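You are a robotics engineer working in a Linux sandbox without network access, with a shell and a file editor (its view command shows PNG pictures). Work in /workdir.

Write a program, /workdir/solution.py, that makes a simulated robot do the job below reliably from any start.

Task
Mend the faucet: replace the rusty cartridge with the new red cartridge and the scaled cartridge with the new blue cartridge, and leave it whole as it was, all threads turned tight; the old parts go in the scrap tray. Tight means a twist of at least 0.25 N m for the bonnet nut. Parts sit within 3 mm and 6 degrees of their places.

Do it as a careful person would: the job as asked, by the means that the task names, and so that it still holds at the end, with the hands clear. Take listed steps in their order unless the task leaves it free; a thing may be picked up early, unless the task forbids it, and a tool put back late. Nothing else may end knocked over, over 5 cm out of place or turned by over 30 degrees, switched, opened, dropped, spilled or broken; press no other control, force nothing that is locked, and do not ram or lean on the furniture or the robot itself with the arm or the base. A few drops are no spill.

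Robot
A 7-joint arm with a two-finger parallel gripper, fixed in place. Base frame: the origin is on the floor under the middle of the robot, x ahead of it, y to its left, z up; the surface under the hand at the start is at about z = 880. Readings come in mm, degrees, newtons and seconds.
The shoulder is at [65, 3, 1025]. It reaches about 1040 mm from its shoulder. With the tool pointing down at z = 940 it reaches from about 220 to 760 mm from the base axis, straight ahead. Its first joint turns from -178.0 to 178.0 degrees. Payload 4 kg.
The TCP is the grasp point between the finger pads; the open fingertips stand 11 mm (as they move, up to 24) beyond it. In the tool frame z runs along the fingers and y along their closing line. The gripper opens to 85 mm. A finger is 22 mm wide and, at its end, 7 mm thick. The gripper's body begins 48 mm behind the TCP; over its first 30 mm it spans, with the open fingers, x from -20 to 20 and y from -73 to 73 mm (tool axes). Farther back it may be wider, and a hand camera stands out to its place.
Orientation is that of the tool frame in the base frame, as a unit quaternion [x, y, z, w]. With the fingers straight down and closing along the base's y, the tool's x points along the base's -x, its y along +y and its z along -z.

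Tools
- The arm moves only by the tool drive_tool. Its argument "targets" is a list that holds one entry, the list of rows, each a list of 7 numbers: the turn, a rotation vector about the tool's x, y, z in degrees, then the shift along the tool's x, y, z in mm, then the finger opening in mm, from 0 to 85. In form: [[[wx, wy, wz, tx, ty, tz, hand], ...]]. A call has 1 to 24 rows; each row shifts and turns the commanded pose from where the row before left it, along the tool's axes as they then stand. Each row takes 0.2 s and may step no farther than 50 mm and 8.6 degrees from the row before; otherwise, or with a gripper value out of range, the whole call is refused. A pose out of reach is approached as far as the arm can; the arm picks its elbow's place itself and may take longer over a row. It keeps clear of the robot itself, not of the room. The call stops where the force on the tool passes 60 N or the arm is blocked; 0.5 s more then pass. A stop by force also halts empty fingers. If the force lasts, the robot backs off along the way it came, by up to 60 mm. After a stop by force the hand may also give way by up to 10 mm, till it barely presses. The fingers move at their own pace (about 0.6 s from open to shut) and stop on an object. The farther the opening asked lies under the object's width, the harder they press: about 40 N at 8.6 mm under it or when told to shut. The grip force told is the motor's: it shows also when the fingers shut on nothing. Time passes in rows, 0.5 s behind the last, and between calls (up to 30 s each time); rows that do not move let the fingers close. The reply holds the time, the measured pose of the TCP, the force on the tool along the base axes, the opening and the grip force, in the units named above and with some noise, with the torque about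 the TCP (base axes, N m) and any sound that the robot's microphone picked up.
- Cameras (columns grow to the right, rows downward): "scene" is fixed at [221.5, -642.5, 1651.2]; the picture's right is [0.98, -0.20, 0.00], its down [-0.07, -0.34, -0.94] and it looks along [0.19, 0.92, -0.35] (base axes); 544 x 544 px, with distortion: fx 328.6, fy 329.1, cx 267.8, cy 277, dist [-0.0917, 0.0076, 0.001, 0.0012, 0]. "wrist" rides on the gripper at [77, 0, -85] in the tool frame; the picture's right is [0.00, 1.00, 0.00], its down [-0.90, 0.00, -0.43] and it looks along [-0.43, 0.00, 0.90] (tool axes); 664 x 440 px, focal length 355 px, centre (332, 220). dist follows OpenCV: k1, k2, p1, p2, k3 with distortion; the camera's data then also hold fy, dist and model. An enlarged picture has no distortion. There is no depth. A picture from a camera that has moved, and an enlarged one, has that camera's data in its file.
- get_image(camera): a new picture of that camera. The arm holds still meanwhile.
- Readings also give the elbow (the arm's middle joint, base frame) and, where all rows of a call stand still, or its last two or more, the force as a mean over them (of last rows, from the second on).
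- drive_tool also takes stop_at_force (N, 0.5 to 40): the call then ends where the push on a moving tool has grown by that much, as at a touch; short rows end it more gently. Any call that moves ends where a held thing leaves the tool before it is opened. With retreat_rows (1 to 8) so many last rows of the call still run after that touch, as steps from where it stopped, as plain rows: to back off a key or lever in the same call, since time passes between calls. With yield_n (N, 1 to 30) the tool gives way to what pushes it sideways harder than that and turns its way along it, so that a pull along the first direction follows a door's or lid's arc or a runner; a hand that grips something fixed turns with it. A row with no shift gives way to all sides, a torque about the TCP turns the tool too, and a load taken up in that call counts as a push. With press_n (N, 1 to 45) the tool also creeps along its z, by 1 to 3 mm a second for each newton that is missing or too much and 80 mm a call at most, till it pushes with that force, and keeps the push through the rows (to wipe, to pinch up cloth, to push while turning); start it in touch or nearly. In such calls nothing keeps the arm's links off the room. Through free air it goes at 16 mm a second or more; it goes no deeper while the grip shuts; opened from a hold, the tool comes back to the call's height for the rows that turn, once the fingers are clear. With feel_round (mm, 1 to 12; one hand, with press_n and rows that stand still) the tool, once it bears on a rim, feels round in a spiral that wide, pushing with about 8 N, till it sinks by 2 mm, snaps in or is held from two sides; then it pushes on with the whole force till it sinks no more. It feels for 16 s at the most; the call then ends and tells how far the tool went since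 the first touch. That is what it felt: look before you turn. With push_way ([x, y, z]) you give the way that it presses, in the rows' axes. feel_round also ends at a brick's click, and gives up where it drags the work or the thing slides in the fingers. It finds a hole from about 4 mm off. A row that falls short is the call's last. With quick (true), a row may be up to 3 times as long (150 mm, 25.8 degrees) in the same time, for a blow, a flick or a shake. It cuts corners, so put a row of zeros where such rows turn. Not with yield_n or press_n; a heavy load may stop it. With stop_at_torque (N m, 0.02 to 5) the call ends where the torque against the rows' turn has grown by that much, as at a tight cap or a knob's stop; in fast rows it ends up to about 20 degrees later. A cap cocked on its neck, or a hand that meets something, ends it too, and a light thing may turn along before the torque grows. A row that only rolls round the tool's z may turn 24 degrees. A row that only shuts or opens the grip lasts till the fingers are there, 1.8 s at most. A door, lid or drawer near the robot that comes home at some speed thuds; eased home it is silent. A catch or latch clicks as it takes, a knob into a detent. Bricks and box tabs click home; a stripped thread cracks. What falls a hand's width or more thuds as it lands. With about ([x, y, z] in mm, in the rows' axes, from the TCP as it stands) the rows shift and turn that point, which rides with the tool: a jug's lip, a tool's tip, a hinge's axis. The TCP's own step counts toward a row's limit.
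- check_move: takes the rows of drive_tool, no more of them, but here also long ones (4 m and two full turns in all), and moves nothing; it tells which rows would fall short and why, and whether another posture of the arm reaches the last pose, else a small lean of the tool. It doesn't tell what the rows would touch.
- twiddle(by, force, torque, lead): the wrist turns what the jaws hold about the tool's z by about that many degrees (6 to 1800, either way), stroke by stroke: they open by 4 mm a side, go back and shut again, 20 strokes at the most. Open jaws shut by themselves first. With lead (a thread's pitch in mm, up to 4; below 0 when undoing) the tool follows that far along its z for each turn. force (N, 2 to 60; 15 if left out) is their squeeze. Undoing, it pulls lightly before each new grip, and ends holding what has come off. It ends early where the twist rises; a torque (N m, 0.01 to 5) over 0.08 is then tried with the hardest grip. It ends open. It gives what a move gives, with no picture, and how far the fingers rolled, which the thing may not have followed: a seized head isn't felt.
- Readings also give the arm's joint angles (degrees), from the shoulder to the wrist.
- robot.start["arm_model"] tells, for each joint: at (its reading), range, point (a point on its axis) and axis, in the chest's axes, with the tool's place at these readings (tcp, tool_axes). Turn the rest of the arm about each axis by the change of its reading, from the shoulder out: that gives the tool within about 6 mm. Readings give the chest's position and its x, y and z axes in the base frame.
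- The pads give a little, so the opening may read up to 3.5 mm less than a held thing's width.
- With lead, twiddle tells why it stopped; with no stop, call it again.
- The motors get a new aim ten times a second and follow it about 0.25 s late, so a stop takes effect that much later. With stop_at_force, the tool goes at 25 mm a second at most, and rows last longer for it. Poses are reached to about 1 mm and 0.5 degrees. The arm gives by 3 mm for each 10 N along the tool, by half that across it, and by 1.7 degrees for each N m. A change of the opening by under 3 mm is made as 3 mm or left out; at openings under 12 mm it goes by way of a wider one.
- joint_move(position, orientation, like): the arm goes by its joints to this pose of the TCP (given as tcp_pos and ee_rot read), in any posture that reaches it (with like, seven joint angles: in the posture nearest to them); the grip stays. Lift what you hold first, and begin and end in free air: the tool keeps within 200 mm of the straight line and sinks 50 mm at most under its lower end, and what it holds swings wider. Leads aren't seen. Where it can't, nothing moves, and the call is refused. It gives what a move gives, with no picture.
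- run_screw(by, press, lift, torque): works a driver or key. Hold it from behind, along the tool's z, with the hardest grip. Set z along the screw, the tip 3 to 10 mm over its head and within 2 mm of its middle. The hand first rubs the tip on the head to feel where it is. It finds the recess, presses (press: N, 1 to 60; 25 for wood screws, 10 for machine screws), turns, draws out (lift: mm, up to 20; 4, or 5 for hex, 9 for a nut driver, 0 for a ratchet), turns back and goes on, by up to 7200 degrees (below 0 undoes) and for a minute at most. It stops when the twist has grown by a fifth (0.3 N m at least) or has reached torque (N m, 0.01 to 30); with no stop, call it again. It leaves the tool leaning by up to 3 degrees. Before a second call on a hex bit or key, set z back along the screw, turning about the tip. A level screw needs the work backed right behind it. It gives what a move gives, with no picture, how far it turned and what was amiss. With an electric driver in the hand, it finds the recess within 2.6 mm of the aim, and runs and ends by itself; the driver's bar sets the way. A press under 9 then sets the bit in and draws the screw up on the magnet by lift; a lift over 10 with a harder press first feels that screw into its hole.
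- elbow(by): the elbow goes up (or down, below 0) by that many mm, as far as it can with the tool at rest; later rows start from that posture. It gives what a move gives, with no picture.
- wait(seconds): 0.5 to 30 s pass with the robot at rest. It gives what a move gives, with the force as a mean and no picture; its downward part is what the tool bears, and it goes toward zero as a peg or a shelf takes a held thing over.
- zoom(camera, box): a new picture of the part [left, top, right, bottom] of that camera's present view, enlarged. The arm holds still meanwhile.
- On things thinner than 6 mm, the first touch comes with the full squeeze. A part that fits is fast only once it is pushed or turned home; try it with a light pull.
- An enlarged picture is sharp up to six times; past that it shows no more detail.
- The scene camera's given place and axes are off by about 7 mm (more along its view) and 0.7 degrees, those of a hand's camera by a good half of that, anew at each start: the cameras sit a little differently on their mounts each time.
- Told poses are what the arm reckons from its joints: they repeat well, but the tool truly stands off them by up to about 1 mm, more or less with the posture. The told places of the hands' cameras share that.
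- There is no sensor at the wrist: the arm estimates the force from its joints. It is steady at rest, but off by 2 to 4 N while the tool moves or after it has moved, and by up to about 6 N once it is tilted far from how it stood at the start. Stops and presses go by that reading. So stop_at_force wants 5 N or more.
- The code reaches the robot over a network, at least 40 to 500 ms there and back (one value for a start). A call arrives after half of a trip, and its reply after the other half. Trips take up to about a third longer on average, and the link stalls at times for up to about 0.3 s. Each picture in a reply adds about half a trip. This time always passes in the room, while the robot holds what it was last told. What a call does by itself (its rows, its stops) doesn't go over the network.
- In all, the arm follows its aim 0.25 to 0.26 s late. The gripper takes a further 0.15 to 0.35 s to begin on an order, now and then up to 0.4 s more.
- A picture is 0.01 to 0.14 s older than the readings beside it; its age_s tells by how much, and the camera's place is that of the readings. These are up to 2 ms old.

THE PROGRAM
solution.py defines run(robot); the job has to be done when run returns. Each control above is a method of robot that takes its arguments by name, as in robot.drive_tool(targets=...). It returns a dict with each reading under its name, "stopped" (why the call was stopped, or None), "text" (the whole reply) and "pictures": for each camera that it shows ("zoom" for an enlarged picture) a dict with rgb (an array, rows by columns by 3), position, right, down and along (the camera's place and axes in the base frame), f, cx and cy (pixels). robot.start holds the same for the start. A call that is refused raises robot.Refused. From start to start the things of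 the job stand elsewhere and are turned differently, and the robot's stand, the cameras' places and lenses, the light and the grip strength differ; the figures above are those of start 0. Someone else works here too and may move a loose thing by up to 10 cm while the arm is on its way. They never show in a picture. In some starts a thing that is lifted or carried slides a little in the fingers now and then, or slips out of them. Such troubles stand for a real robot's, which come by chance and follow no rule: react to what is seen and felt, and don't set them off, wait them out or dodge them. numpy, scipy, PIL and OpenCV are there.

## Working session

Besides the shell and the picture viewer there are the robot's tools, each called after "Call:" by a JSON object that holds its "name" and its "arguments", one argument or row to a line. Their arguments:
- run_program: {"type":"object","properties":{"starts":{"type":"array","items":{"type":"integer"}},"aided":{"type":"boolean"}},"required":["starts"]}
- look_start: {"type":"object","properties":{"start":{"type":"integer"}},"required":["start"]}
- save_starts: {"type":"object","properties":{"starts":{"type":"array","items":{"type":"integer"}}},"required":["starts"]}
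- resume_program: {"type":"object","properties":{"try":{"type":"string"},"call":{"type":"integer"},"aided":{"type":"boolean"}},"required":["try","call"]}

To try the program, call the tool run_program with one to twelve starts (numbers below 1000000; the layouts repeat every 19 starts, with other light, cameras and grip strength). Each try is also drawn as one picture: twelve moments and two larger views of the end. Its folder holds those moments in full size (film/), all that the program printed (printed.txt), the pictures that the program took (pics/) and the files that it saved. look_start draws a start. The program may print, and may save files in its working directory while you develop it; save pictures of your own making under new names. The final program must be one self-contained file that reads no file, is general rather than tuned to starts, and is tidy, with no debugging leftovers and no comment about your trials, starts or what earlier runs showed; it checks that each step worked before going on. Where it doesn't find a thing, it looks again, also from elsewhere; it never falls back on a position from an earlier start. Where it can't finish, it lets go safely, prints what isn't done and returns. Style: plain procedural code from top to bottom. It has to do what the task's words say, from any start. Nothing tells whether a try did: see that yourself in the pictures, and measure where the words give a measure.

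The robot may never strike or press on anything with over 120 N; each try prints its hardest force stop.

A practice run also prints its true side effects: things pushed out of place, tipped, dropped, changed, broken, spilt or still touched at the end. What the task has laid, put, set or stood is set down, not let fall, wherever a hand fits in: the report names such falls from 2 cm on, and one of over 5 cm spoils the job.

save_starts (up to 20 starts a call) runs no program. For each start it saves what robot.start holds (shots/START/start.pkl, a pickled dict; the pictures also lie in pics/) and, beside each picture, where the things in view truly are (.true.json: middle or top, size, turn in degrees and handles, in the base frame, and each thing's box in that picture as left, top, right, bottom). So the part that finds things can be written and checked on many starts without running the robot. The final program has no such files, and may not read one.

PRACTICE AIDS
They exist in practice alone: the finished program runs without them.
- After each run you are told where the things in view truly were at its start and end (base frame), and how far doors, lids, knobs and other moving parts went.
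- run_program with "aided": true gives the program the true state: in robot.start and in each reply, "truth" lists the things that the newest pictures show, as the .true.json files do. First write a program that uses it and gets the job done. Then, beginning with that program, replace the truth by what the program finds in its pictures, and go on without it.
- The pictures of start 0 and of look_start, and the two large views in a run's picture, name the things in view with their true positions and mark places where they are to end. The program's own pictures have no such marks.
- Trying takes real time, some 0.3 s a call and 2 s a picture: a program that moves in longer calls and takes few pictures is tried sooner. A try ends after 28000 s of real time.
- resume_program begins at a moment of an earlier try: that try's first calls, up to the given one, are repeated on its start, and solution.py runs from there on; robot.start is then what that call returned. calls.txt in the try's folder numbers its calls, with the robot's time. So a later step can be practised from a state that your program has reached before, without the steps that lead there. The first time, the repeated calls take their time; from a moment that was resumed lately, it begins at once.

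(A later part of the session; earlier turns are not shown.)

```bash
cd /workdir; grep -v '^\[\]' runs/012_start0/printed.txt | sed -e 's/ T \[.*//' -e 's/ t [0-9.]* / /' | head -150
```

```text
start p [532.2, 174.8, 1058.4] yaw -0.3 z [-0.004 -0.006 -1.   ] F [0.9, -0.9, -2.5]
===== 0 0 0
over p [531.4, 174.6, 1043.3] yaw 0.2 z [ 0.008  0.002 -1.   ] F [0.2, 2.1, -2.2]
      hot lever handle [552.0, 175.0, 1030.0] -180.0 0 [1016.0, 1045.0]
push p [531.3, 174.6, 1040.6] yaw 0.2 z [ 0.006  0.002 -1.   ] F [0.1, 2.7, -2.2]
push p [531.2, 174.5, 1038.3] yaw 0.2 z [ 0.006  0.002 -1.   ] F [0.5, 2.9, -0.8]
push p [531.8, 174.7, 1036.2] yaw 0.2 z [ 0.008  0.002 -1.   ] F [3.1, 3.7, -0.8]
push p [531.9, 174.8, 1034.1] yaw 0.2 z [ 0.004  0.006 -1.   ] F [4.2, 2.6, -0.1]
push p [532.2, 174.7, 1031.8] yaw 0.2 z [ 0.006  0.006 -1.   ] F [5.3, 4.3, 0.1]
push p [531.9, 174.9, 1028.6] yaw 0.2 z [ 0.004  0.004 -1.   ] F [4.7, 2.5, -1.0]
push p [532.0, 174.7, 1027.2] yaw 0.2 z [ 0.006  0.006 -1.   ] F [5.5, 3.9, -0.7]
push p [532.1, 174.6, 1023.5] yaw 0.2 z [ 0.002  0.004 -1.   ] F [5.5, 2.9, -1.3]
push p [532.0, 174.6, 1023.2] yaw 0.2 z [ 0.004  0.004 -1.   ] F [4.8, 2.5, 1.9]
push p [532.0, 174.6, 1023.2] yaw 0.2 z [ 0.006  0.006 -1.   ] F [3.8, 2.2, 6.7]
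push p [532.0, 174.6, 1023.2] yaw 0.2 z [ 0.006  0.004 -1.   ] F [3.3, 1.8, 9.9]
push p [532.1, 174.6, 1023.1] yaw 0.2 z [ 0.01   0.006 -1.   ] F [3.1, 2.7, 14.5]
push p [532.1, 174.7, 1023.1] yaw 0.2 z [ 0.012  0.006 -1.   ] F [1.9, 1.5, 17.8]
push p [532.2, 174.9, 1022.9] yaw 0.2 z [ 0.016  0.008 -1.   ] F [1.8, 1.9, 22.1]
push p [532.5, 174.5, 1022.2] yaw 0.2 z [ 0.012  0.006 -1.   ] F [1.3, 2.1, 23.8]
['heard: snap']
push p [532.5, 174.5, 1022.2] yaw 0.2 z [ 0.016  0.004 -1.   ] F [-0.2, 1.1, 27.1]
      red cartridge [532.0, 175.0, 979.0] -7.0 0 [944.0, 1013.0]
      hot lever handle [553.0, 175.0, 1010.0] -180.0 0 [995.0, 1024.0]
back p [532.5, 174.5, 1022.1] yaw 0.2 z [ 0.016  0.004 -1.   ] F [0.7, 1.3, 22.2]
back p [532.5, 174.5, 1022.1] yaw 0.2 z [ 0.014  0.004 -1.   ] F [1.7, 1.8, 15.9]
back p [532.5, 174.5, 1022.1] yaw 0.2 z [ 0.012  0.004 -1.   ] F [2.7, 2.2, 9.6]
back p [532.5, 174.5, 1022.1] yaw 0.2 z [ 0.01   0.004 -1.   ] F [3.7, 2.6, 3.5]
back p [532.6, 174.5, 1022.1] yaw 0.2 z [ 0.006  0.004 -1.   ] F [5.1, 3.2, -2.7]
back p [532.6, 174.5, 1022.1] yaw 0.2 z [ 0.004  0.004 -1.   ] F [6.6, 3.6, -9.1]
back p [532.6, 174.6, 1022.1] yaw 0.2 z [-0.     0.002 -1.   ] F [7.8, 4.2, -15.3]
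back p [532.4, 174.4, 1022.5] yaw 0.2 z [-0.004  0.002 -1.   ] F [8.9, 4.1, -20.9]
back p [530.8, 174.7, 1039.3] yaw 0.2 z [-0.     0.004 -1.   ] F [1.3, 0.7, -3.4]
back p [531.0, 174.4, 1043.2] yaw 0.2 z [-0.     0.004 -1.   ] F [1.2, 0.1, -3.7]
      red cartridge [531.0, 175.0, 979.0] -7.0 0 [944.0, 1013.0]
      hot lever handle [552.0, 175.0, 1031.0] -180.0 1 [1016.0, 1045.0]
===== 0 0 9
over p [531.9, 174.6, 1043.3] yaw 8.8 z [-0.002 -0.004 -1.   ] F [1.2, 2.1, -2.9]
      hot lever handle [553.0, 178.0, 1031.0] -171.0 1 [1016.0, 1046.0]
push p [531.7, 174.4, 1040.9] yaw 8.8 z [-0.002 -0.004 -1.   ] F [0.4, 2.5, -2.5]
push p [532.0, 174.7, 1038.3] yaw 8.8 z [-0.002 -0.004 -1.   ] F [0.4, 2.6, -2.0]
push p [532.1, 174.6, 1036.2] yaw 8.8 z [-0.002 -0.004 -1.   ] F [1.3, 2.2, -2.2]
push p [531.9, 174.7, 1033.7] yaw 8.8 z [-0.002 -0.004 -1.   ] F [1.5, 1.9, -2.2]
push p [531.9, 174.9, 1030.4] yaw 8.8 z [-0.002 -0.006 -1.   ] F [0.9, 1.8, -1.7]
push p [532.0, 174.9, 1028.1] yaw 8.8 z [-0.002 -0.004 -1.   ] F [1.6, 2.1, -1.8]
push p [531.9, 174.8, 1025.5] yaw 8.8 z [-0.002 -0.004 -1.   ] F [2.7, 1.6, -1.0]
push p [531.9, 174.9, 1023.5] yaw 8.8 z [-0.002 -0.004 -1.   ] F [2.3, 0.4, -1.7]
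push p [532.0, 174.9, 1023.4] yaw 8.8 z [-0.002 -0.004 -1.   ] F [2.0, 0.4, 2.2]
push p [532.0, 174.9, 1023.3] yaw 8.8 z [ 0.006  0.    -1.   ] F [2.7, 1.2, 6.7]
push p [532.1, 174.9, 1023.3] yaw 8.8 z [ 0.006 -0.002 -1.   ] F [1.2, 0.2, 9.4]
push p [532.1, 174.9, 1023.2] yaw 8.8 z [ 0.006 -0.002 -1.   ] F [1.6, -0.6, 12.9]
push p [532.0, 174.9, 1023.1] yaw 8.8 z [ 0.008 -0.001 -1.   ] F [0.5, -1.2, 17.6]
push p [532.0, 174.9, 1023.1] yaw 8.8 z [ 0.008 -0.001 -1.   ] F [-1.9, -1.3, 20.8]
push p [532.2, 174.6, 1021.8] yaw 8.7 z [ 0.014  0.003 -1.   ] F [-0.5, -1.5, 23.9]
['heard: snap']
push p [532.2, 174.6, 1021.8] yaw 8.7 z [ 0.014  0.003 -1.   ] F [-1.4, -1.8, 27.6]
      red cartridge [531.0, 175.0, 979.0] -7.0 0 [944.0, 1013.0]
      hot lever handle [553.0, 178.0, 1010.0] -171.0 0 [995.0, 1024.0]
back p [532.2, 174.6, 1021.8] yaw 8.7 z [ 0.014  0.003 -1.   ] F [-0.3, -1.5, 21.2]
back p [532.2, 174.6, 1021.8] yaw 8.7 z [ 0.014  0.003 -1.   ] F [0.6, -1.0, 14.7]
back p [532.2, 174.6, 1021.8] yaw 8.7 z [ 0.012  0.001 -1.   ] F [1.6, -0.6, 8.3]
back p [532.2, 174.6, 1021.8] yaw 8.7 z [ 0.01   0.001 -1.   ] F [2.8, 0.0, 2.4]
back p [532.2, 174.6, 1021.8] yaw 8.8 z [ 0.006  0.    -1.   ] F [4.7, 0.4, -3.6]
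back p [532.2, 174.6, 1021.8] yaw 8.8 z [ 0.002  0.    -1.   ] F [5.9, 1.1, -10.2]
back p [532.3, 174.6, 1021.8] yaw 8.8 z [-0.002 -0.    -1.   ] F [7.3, 1.8, -16.2]
back p [532.0, 174.5, 1022.3] yaw 8.7 z [-0.004 -0.002 -1.   ] F [7.5, 1.6, -21.3]
back p [531.6, 174.4, 1038.7] yaw 8.8 z [-0.002 -0.004 -1.   ] F [2.5, 1.7, -2.1]
back p [531.4, 174.3, 1043.2] yaw 8.8 z [ 0.    -0.004 -1.   ] F [2.8, 2.3, -4.0]
      red cartridge [531.0, 175.0, 979.0] -7.0 0 [944.0, 1013.0]
      hot lever handle [552.0, 178.0, 1031.0] -171.0 0 [1017.0, 1046.0]
===== 1.5 0 -4
over p [533.1, 174.3, 1043.7] yaw -4.0 z [ 0.002 -0.004 -1.   ] F [1.5, 0.6, -1.0]
      hot lever handle [554.0, 173.0, 1032.0] 176.0 1 [1017.0, 1046.0]
push p [532.9, 174.2, 1040.9] yaw -4.0 z [-0.    -0.004 -1.   ] F [2.7, 1.0, -1.3]
push p [533.0, 174.3, 1038.5] yaw -4.0 z [-0.    -0.004 -1.   ] F [2.7, 1.5, -1.5]
push p [532.7, 174.3, 1037.5] yaw -4.0 z [-0.    -0.004 -1.   ] F [0.7, 1.2, 0.6]
push p [532.4, 174.6, 1033.1] yaw -4.0 z [-0.    -0.004 -1.   ] F [2.5, 0.4, -1.2]
push p [532.5, 174.5, 1031.3] yaw -4.0 z [ 0.002 -0.004 -1.   ] F [2.0, 0.1, -1.8]
push p [532.5, 174.4, 1028.6] yaw -4.0 z [-0.    -0.004 -1.   ] F [1.0, 0.2, -1.5]
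push p [532.2, 174.5, 1025.9] yaw -4.0 z [ 0.002 -0.004 -1.   ] F [2.0, 0.1, -2.0]
push p [532.4, 174.4, 1023.1] yaw -4.0 z [-0.    -0.004 -1.   ] F [2.0, -0.2, -3.4]
push p [532.4, 174.4, 1023.0] yaw -4.0 z [ 0.002 -0.004 -1.   ] F [1.7, -0.5, 0.4]
push p [532.4, 174.4, 1022.9] yaw -4.0 z [ 0.002 -0.002 -1.   ] F [0.9, -0.7, 3.9]
push p [532.4, 174.4, 1022.9] yaw -4.0 z [ 0.004 -0.002 -1.   ] F [0.0, -1.1, 8.5]
push p [532.3, 174.4, 1022.8] yaw -4.0 z [ 0.004 -0.002 -1.   ] F [-0.7, -1.4, 11.8]
push p [532.3, 174.4, 1022.8] yaw -4.0 z [ 0.008 -0.    -1.   ] F [-1.4, -1.7, 15.1]
push p [532.3, 174.4, 1022.7] yaw -4.0 z [ 0.008 -0.    -1.   ] F [-2.4, -2.2, 19.8]
push p [532.2, 174.4, 1022.6] yaw -4.0 z [ 0.01 -0.   -1.  ] F [-3.2, -2.3, 22.9]
push p [532.1, 174.0, 1021.8] yaw -4.0 z [ 0.01 -0.   -1.  ] F [-6.3, -3.5, 27.2]
['heard: snap']
      red cartridge [531.0, 175.0, 979.0] -7.0 0 [944.0, 1013.0]
      hot lever handle [553.0, 173.0, 1010.0] 176.0 0 [995.0, 1024.0]
back p [532.1, 174.0, 1021.8] yaw -4.0 z [ 0.01 -0.   -1.  ] F [-3.5, -3.1, 20.7]
back p [532.1, 174.0, 1021.8] yaw -4.0 z [ 0.01 -0.   -1.  ] F [-2.5, -2.6, 14.4]
back p [532.1, 174.0, 1021.8] yaw -4.0 z [ 0.01 -0.   -1.  ] F [-1.3, -2.1, 8.2]
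back p [532.2, 174.0, 1021.8] yaw -4.0 z [ 0.006 -0.002 -1.   ] F [-2.3, -1.8, 1.8]
back p [532.2, 174.0, 1021.8] yaw -4.0 z [ 0.004 -0.002 -1.   ] F [-0.8, -1.3, -4.7]
back p [532.2, 174.0, 1021.8] yaw -4.0 z [-0.    -0.002 -1.   ] F [-0.2, -1.1, -12.5]
back p [532.5, 174.5, 1036.4] yaw -4.0 z [ 0.006 -0.002 -1.   ] F [-2.4, -1.6, 0.1]
back p [533.2, 174.7, 1038.0] yaw -3.9 z [ 0.006 -0.002 -1.   ] F [0.7, 1.1, -1.3]
back p [533.0, 174.6, 1038.7] yaw -4.0 z [-0.    -0.004 -1.   ] F [1.3, 1.2, -2.9]
back p [532.8, 174.7, 1043.5] yaw -4.0 z [ 0.002 -0.004 -1.   ] F [1.8, 1.8, -1.6]
      red cartridge [531.0, 175.0, 979.0] -7.0 0 [944.0, 1013.0]
      hot lever handle [554.0, 174.0, 1031.0] 176.0 0 [1017.0, 1045.0]
===== 2.5 0 0
over p [532.8, 174.2, 1043.4] yaw 0.0 z [ 0.002  0.    -1.   ] F [1.0, 2.2, 1.2]
      hot lever handle [553.0, 175.0, 1030.0] -180.0 3 [1014.0, 1046.0]
push p [533.2, 174.3, 1040.5] yaw 0.0 z [ 0.002  0.    -1.   ] F [1.7, 3.6, 0.0]
push p [533.1, 174.4, 1038.3] yaw 0.0 z [ 0.002  0.    -1.   ] F [2.2, 2.8, -0.1]
push p [532.9, 174.3, 1035.9] yaw 0.0 z [ 0.002  0.    -1.   ] F [1.5, 2.3, -1.0]
push p [533.0, 174.4, 1033.2] yaw 0.0 z [ 0.002  0.    -1.   ] F [1.1, 2.1, -1.5]
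push p [532.9, 174.1, 1030.8] yaw 0.0 z [ 0.002  0.    -1.   ] F [1.6, 1.9, -1.2]
push p [533.0, 174.2, 1028.2] yaw 0.0 z [ 0.002  0.    -1.   ] F [1.9, 0.5, -0.6]
push p [533.1, 174.2, 1026.1] yaw 0.0 z [ 0.002  0.    -1.   ] F [1.8, 1.2, -1.6]
push p [532.5, 174.3, 1024.5] yaw -0.0 z [ 0.006  0.002 -1.   ] F [0.2, 1.6, 0.9]
push p [532.7, 174.4, 1023.6] yaw 0.1 z [ 0.006  0.002 -1.   ] F [-2.4, 1.8, 4.6]
push p [532.7, 174.4, 1023.2] yaw 0.1 z [ 0.008  0.002 -1.   ] F [-3.2, 1.5, 7.5]
push p [532.8, 174.4, 1023.1] yaw 0.1 z [ 0.008  0.002 -1.   ] F [-4.0, 1.3, 11.8]
push p [532.8, 174.4, 1023.1] yaw 0.1 z [ 0.01   0.004 -1.   ] F [-4.8, 0.8, 15.0]
push p [532.7, 174.4, 1022.6] yaw -0.0 z [ 0.016  0.006 -1.   ] F [-3.7, 0.4, 19.5]
push p [532.7, 174.4, 1022.5] yaw 0.1 z [ 0.014  0.006 -1.   ] F [-6.0, 0.2, 22.4]
push p [532.1, 174.1, 1021.7] yaw 0.1 z [ 0.018  0.004 -1.   ] F [-7.1, -0.4, 25.2]
['heard: snap']
push p [532.1, 174.1, 1021.7] yaw 0.1 z [ 0.018  0.002 -1.   ] F [-7.6, -1.5, 29.7]
      red cartridge [531.0, 175.0, 979.0] -7.0 0 [944.0, 1013.0]
      hot lever handle [553.0, 175.0, 1009.0] -180.0 0 [995.0, 1024.0]
back p [532.1, 174.1, 1021.7] yaw 0.1 z [ 0.016  0.002 -1.   ] F [-6.5, -1.0, 23.3]
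back p [532.1, 174.1, 1021.7] yaw 0.1 z [ 0.014  0.002 -1.   ] F [-5.4, -0.6, 17.1]
back p [532.2, 174.1, 1021.6] yaw 0.1 z [ 0.01   0.002 -1.   ] F [-3.5, 1.4, 10.6]
back p [532.2, 174.1, 1021.6] yaw 0.1 z [ 0.008  0.002 -1.   ] F [-3.3, 0.4, 4.4]
back p [532.2, 174.1, 1021.6] yaw 0.1 z [ 0.006  0.002 -1.   ] F [-1.0, 2.2, -2.0]
back p [532.2, 174.1, 1021.6] yaw 0.1 z [ 0.002  0.002 -1.   ] F [-0.7, 2.8, -11.8]
back p [532.8, 174.2, 1035.4] yaw -0.0 z [ 0.004  0.002 -1.   ] F [-1.8, 0.8, 0.7]
back p [533.4, 174.3, 1037.6] yaw -0.0 z [ 0.006  0.002 -1.   ] F [0.4, 0.7, 1.1]
back p [533.4, 174.3, 1038.8] yaw 0.0 z [ 0.002  0.    -1.   ] F [2.1, 0.7, -0.7]
back p [533.0, 174.2, 1043.3] yaw 0.0 z [ 0.002  0.    -1.   ] F [2.4, 1.2, -2.3]
      red cartridge [531.0, 175.0, 979.0] -7.0 0 [944.0, 1013.0]
      hot lever handle [554.0, 175.0, 1031.0] -180.0 0 [1017.0, 1045.0]
===== 0 -2 0
over p [531.8, 173.6, 1043.7] yaw 0.0 z [ 0.002  0.    -1.   ] F [1.3, 0.8, -1.2]
      hot lever handle [553.0, 174.0, 1032.0] -180.0 0 [1017.0, 1046.0]
push p [531.9, 173.5, 1040.9] yaw 0.0 z [ 0.002  0.    -1.   ] F [1.7, 1.0, 0.2]
push p [531.8, 173.4, 1038.7] yaw 0.0 z [ 0.002  0.    -1.   ] F [1.6, 2.3, 0.8]
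push p [532.1, 173.8, 1037.1] yaw 0.1 z [ 0.006  0.004 -1.   ] F [4.8, 3.1, 3.1]
push p [532.1, 174.0, 1033.5] yaw 0.1 z [ 0.002  0.004 -1.   ] F [4.1, 3.3, 1.1]
push p [532.2, 173.7, 1031.1] yaw 0.1 z [ 0.004  0.002 -1.   ] F [3.9, 3.1, 1.1]
push p [531.8, 173.8, 1029.1] yaw -0.0 z [ 0.004  0.004 -1.   ] F [4.7, 3.5, 0.2]
push p [532.0, 173.9, 1026.6] yaw 0.1 z [ 0.004  0.002 -1.   ] F [2.4, 2.8, 0.7]
push p [532.0, 173.8, 1023.9] yaw 0.1 z [ 0.002  0.002 -1.   ] F [2.7, 3.8, -0.2]
push p [532.3, 173.9, 1023.0] yaw 0.1 z [ 0.004  0.002 -1.   ] F [2.2, 4.0, 2.0]
push p [532.3, 173.9, 1023.0] yaw -0.0 z [ 0.006  0.004 -1.   ] F [2.8, 3.6, 6.7]
```

```bash
cd /workdir; ls; ls dev runs; cat dev/lib0.py; cat dev/e9.py
```

```text
dev
pics
runs
shots
solution.py
start0
v
dev:
e1.py
e2.py
e3.py
e4.py
e5.py
e6.py
e7.py
e8.py
e9.py
lib0.py
mont.py

runs:
002_start15
002_start17
003_start0
004_start0
005_start0
006_start0
007_start0
008_start0
009_start0
010_start0
011_start0
012_start0
import numpy as np, cv2
from scipy.spatial.transform import Rotation as Rot
S={}
def note(r):
    S['r']=r
    if 'tcp_pos' in r:
        S['p']=np.array(r['tcp_pos'],float); S['R']=Rot.from_quat(r['ee_rot']).as_matrix()
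    return r
def show(tag,r=None):
    r=r or S['r']
    R=Rot.from_quat(r['ee_rot']).as_matrix()
    print(tag,'t',r['clock'],'p',r['tcp_pos'],'yaw %.1f'%np.degrees(np.arctan2(R[1,0],R[0,0])),'z',np.round(R[:,2],3),'F',r['force'],'T',r['wrist_torque'],'w',r['grip_width'],r['grasp_force'],'j',r['joint angles'],'stop',r['stopped'])
def down(yaw,tilt=0):
    "tool x (camera side) points at yaw; tilt>0 swings the fingers away from the camera side"
    c,s=np.cos(np.radians(yaw)),np.sin(np.radians(yaw))
    R=np.array([[c,s,0],[s,-c,0],[0,0,-1.]])
    return R@Rot.from_euler('y',-tilt,degrees=True).as_matrix()
def rows_to(p0,R0,p1,R1,g,step=40,turn=8):
    rv=Rot.from_matrix(R0.T@R1).as_rotvec(degrees=True)
    n=int(max(1,np.ceil(np.linalg.norm(p1-p0)/step),np.ceil(np.linalg.norm(rv)/turn)))
    rows=[];R=R0
    for i in range(n):
        rows.append([*(rv/n),*(R.T@(p1-p0)/n),g])
        R=R@Rot.from_rotvec(rv/n,degrees=True).as_matrix()
    return [[float(x) for x in r] for r in rows]
def drive(rows,**k):
    for i in range(0,len(rows),24):
        r=note(S['robot'].drive_tool(targets=[rows[i:i+24]],**k))
        if r['stopped']: break
    return r
def move(p,R=None,g=None,step=40,fix=False,**k):
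    if g is not None: S['g']=g
    R=S['R'] if R is None else R
    r=drive(rows_to(S['p'],S['R'],np.array(p,float),R,S['g'],step),**k)
    if fix and not r['stopped']:
        r=drive(rows_to(S['p'],S['R'],np.array(p,float),R,S['g'],step),**k)
    return r
def grip(g):
    S['g']=g
    drive([[0,0,0,0,0,0,g]])
    return drive([[0,0,0,0,0,0,g]]*2)
def init(robot):
    S['robot']=robot; note(robot.start); S['g']=min(85,robot.start['grip_width'])
def proj(pic,P):
    d=np.array(P,float)-pic['position']
    z=d@pic['along']
    return np.array([pic['cx']+pic['f']*(d@pic['right'])/z,pic['cy']+pic['f']*(d@pic['down'])/z]).T
def zoom_at(P,half_mm,cam='wrist'):
    pic=S['robot'].get_image(camera=cam)['pictures'][cam]
    u=proj(pic,P); d=(np.array(P)-pic['position'])@pic['along']; h=half_mm*pic['f']/d
    H,W=pic['rgb'].shape[:2]
    a=W/H
    box=[int(max(0,u[0]-h*a)),int(max(0,u[1]-h)),int(min(W,u[0]+h*a)),int(min(H,u[1]+h))]
    return S['robot'].zoom(camera=cam,box=box)['pictures']['zoom']
def truth(name,r=None):
    return [t for t in (r or S['robot'].start)['truth'] if t['name']==name]
def wrap(a): return (a+180)%360-180
def yaw_of(R): return np.degrees(np.arctan2(R[1,0],R[0,0]))
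def azim(p): return np.degrees(np.arctan2(p[1],p[0]-60))
def go(p,yaw,g=None,**k):
    "vertical tool, turning the way that keeps the last joint in range"
    if g is not None: S['g']=g
    p=np.array(p,float); p0=S['p'];R0=S['R']
    y0=azim(p0)+wrap(yaw_of(R0)-azim(p0)); y1=azim(p)+wrap(yaw-azim(p))
    n=int(max(1,np.ceil(np.linalg.norm(p-p0)/40),np.ceil(abs(y1-y0)/8)))
    rows=[];R=R0;q=p0
    for i in range(1,n+1):
        Rn=down(y0+(y1-y0)*i/n); qn=p0+(p-p0)*i/n
        rows+=rows_to(q,R,qn,Rn,S['g'],49,8.5); R=Rn;q=qn
    return drive(rows,**k)
def tell(r,*names):
    for t in r.get('truth',[]):
        if any(n in t['name'] for n in names): print('     ',t['name'],t.get('centre'),t.get('yaw'),t.get('tilt'),t.get('foot_top_z'))
def snap(*names):
    r=S['robot'].get_image(camera='wrist'); tell(r,*names); return r
def roll(deg,dz=0,step=20,g=None,**k):
    "deg>0: counter-clockwise from above; dz>0: up"
    n=int(np.ceil(abs(deg)/step))
    return drive([[0,0,-deg/n,0,0,-dz/n,S['g'] if g is None else g]]*n,**k)
def run(robot):
    init(robot); show('start'); S['g']=0
    V=np.array([531.4,174.7])
    for dx,dy,yaw in ((0,0,0),(0,0,9),(1.5,0,-4),(2.5,0,0),(0,-2,0)):
        print('=====',dx,dy,yaw)
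        go([V[0]+dx,V[1]+dy,1043],yaw); go([V[0]+dx,V[1]+dy,1043],yaw); show('over'); snap('hot l')
        for i in range(16):
            drive([[0,0,0,0,0,2.5,0]]); show('push'); print(S['r']['text'].split('chest axes')[1].split('\n')[1:])
            if S['r']['force'][2]>38: break
        snap('hot l','red')
        for i in range(12):
            drive([[0,0,0,0,0,-4,0]]); show('back')
            if S['p'][2]>1040: break
        snap('hot l','red')
```

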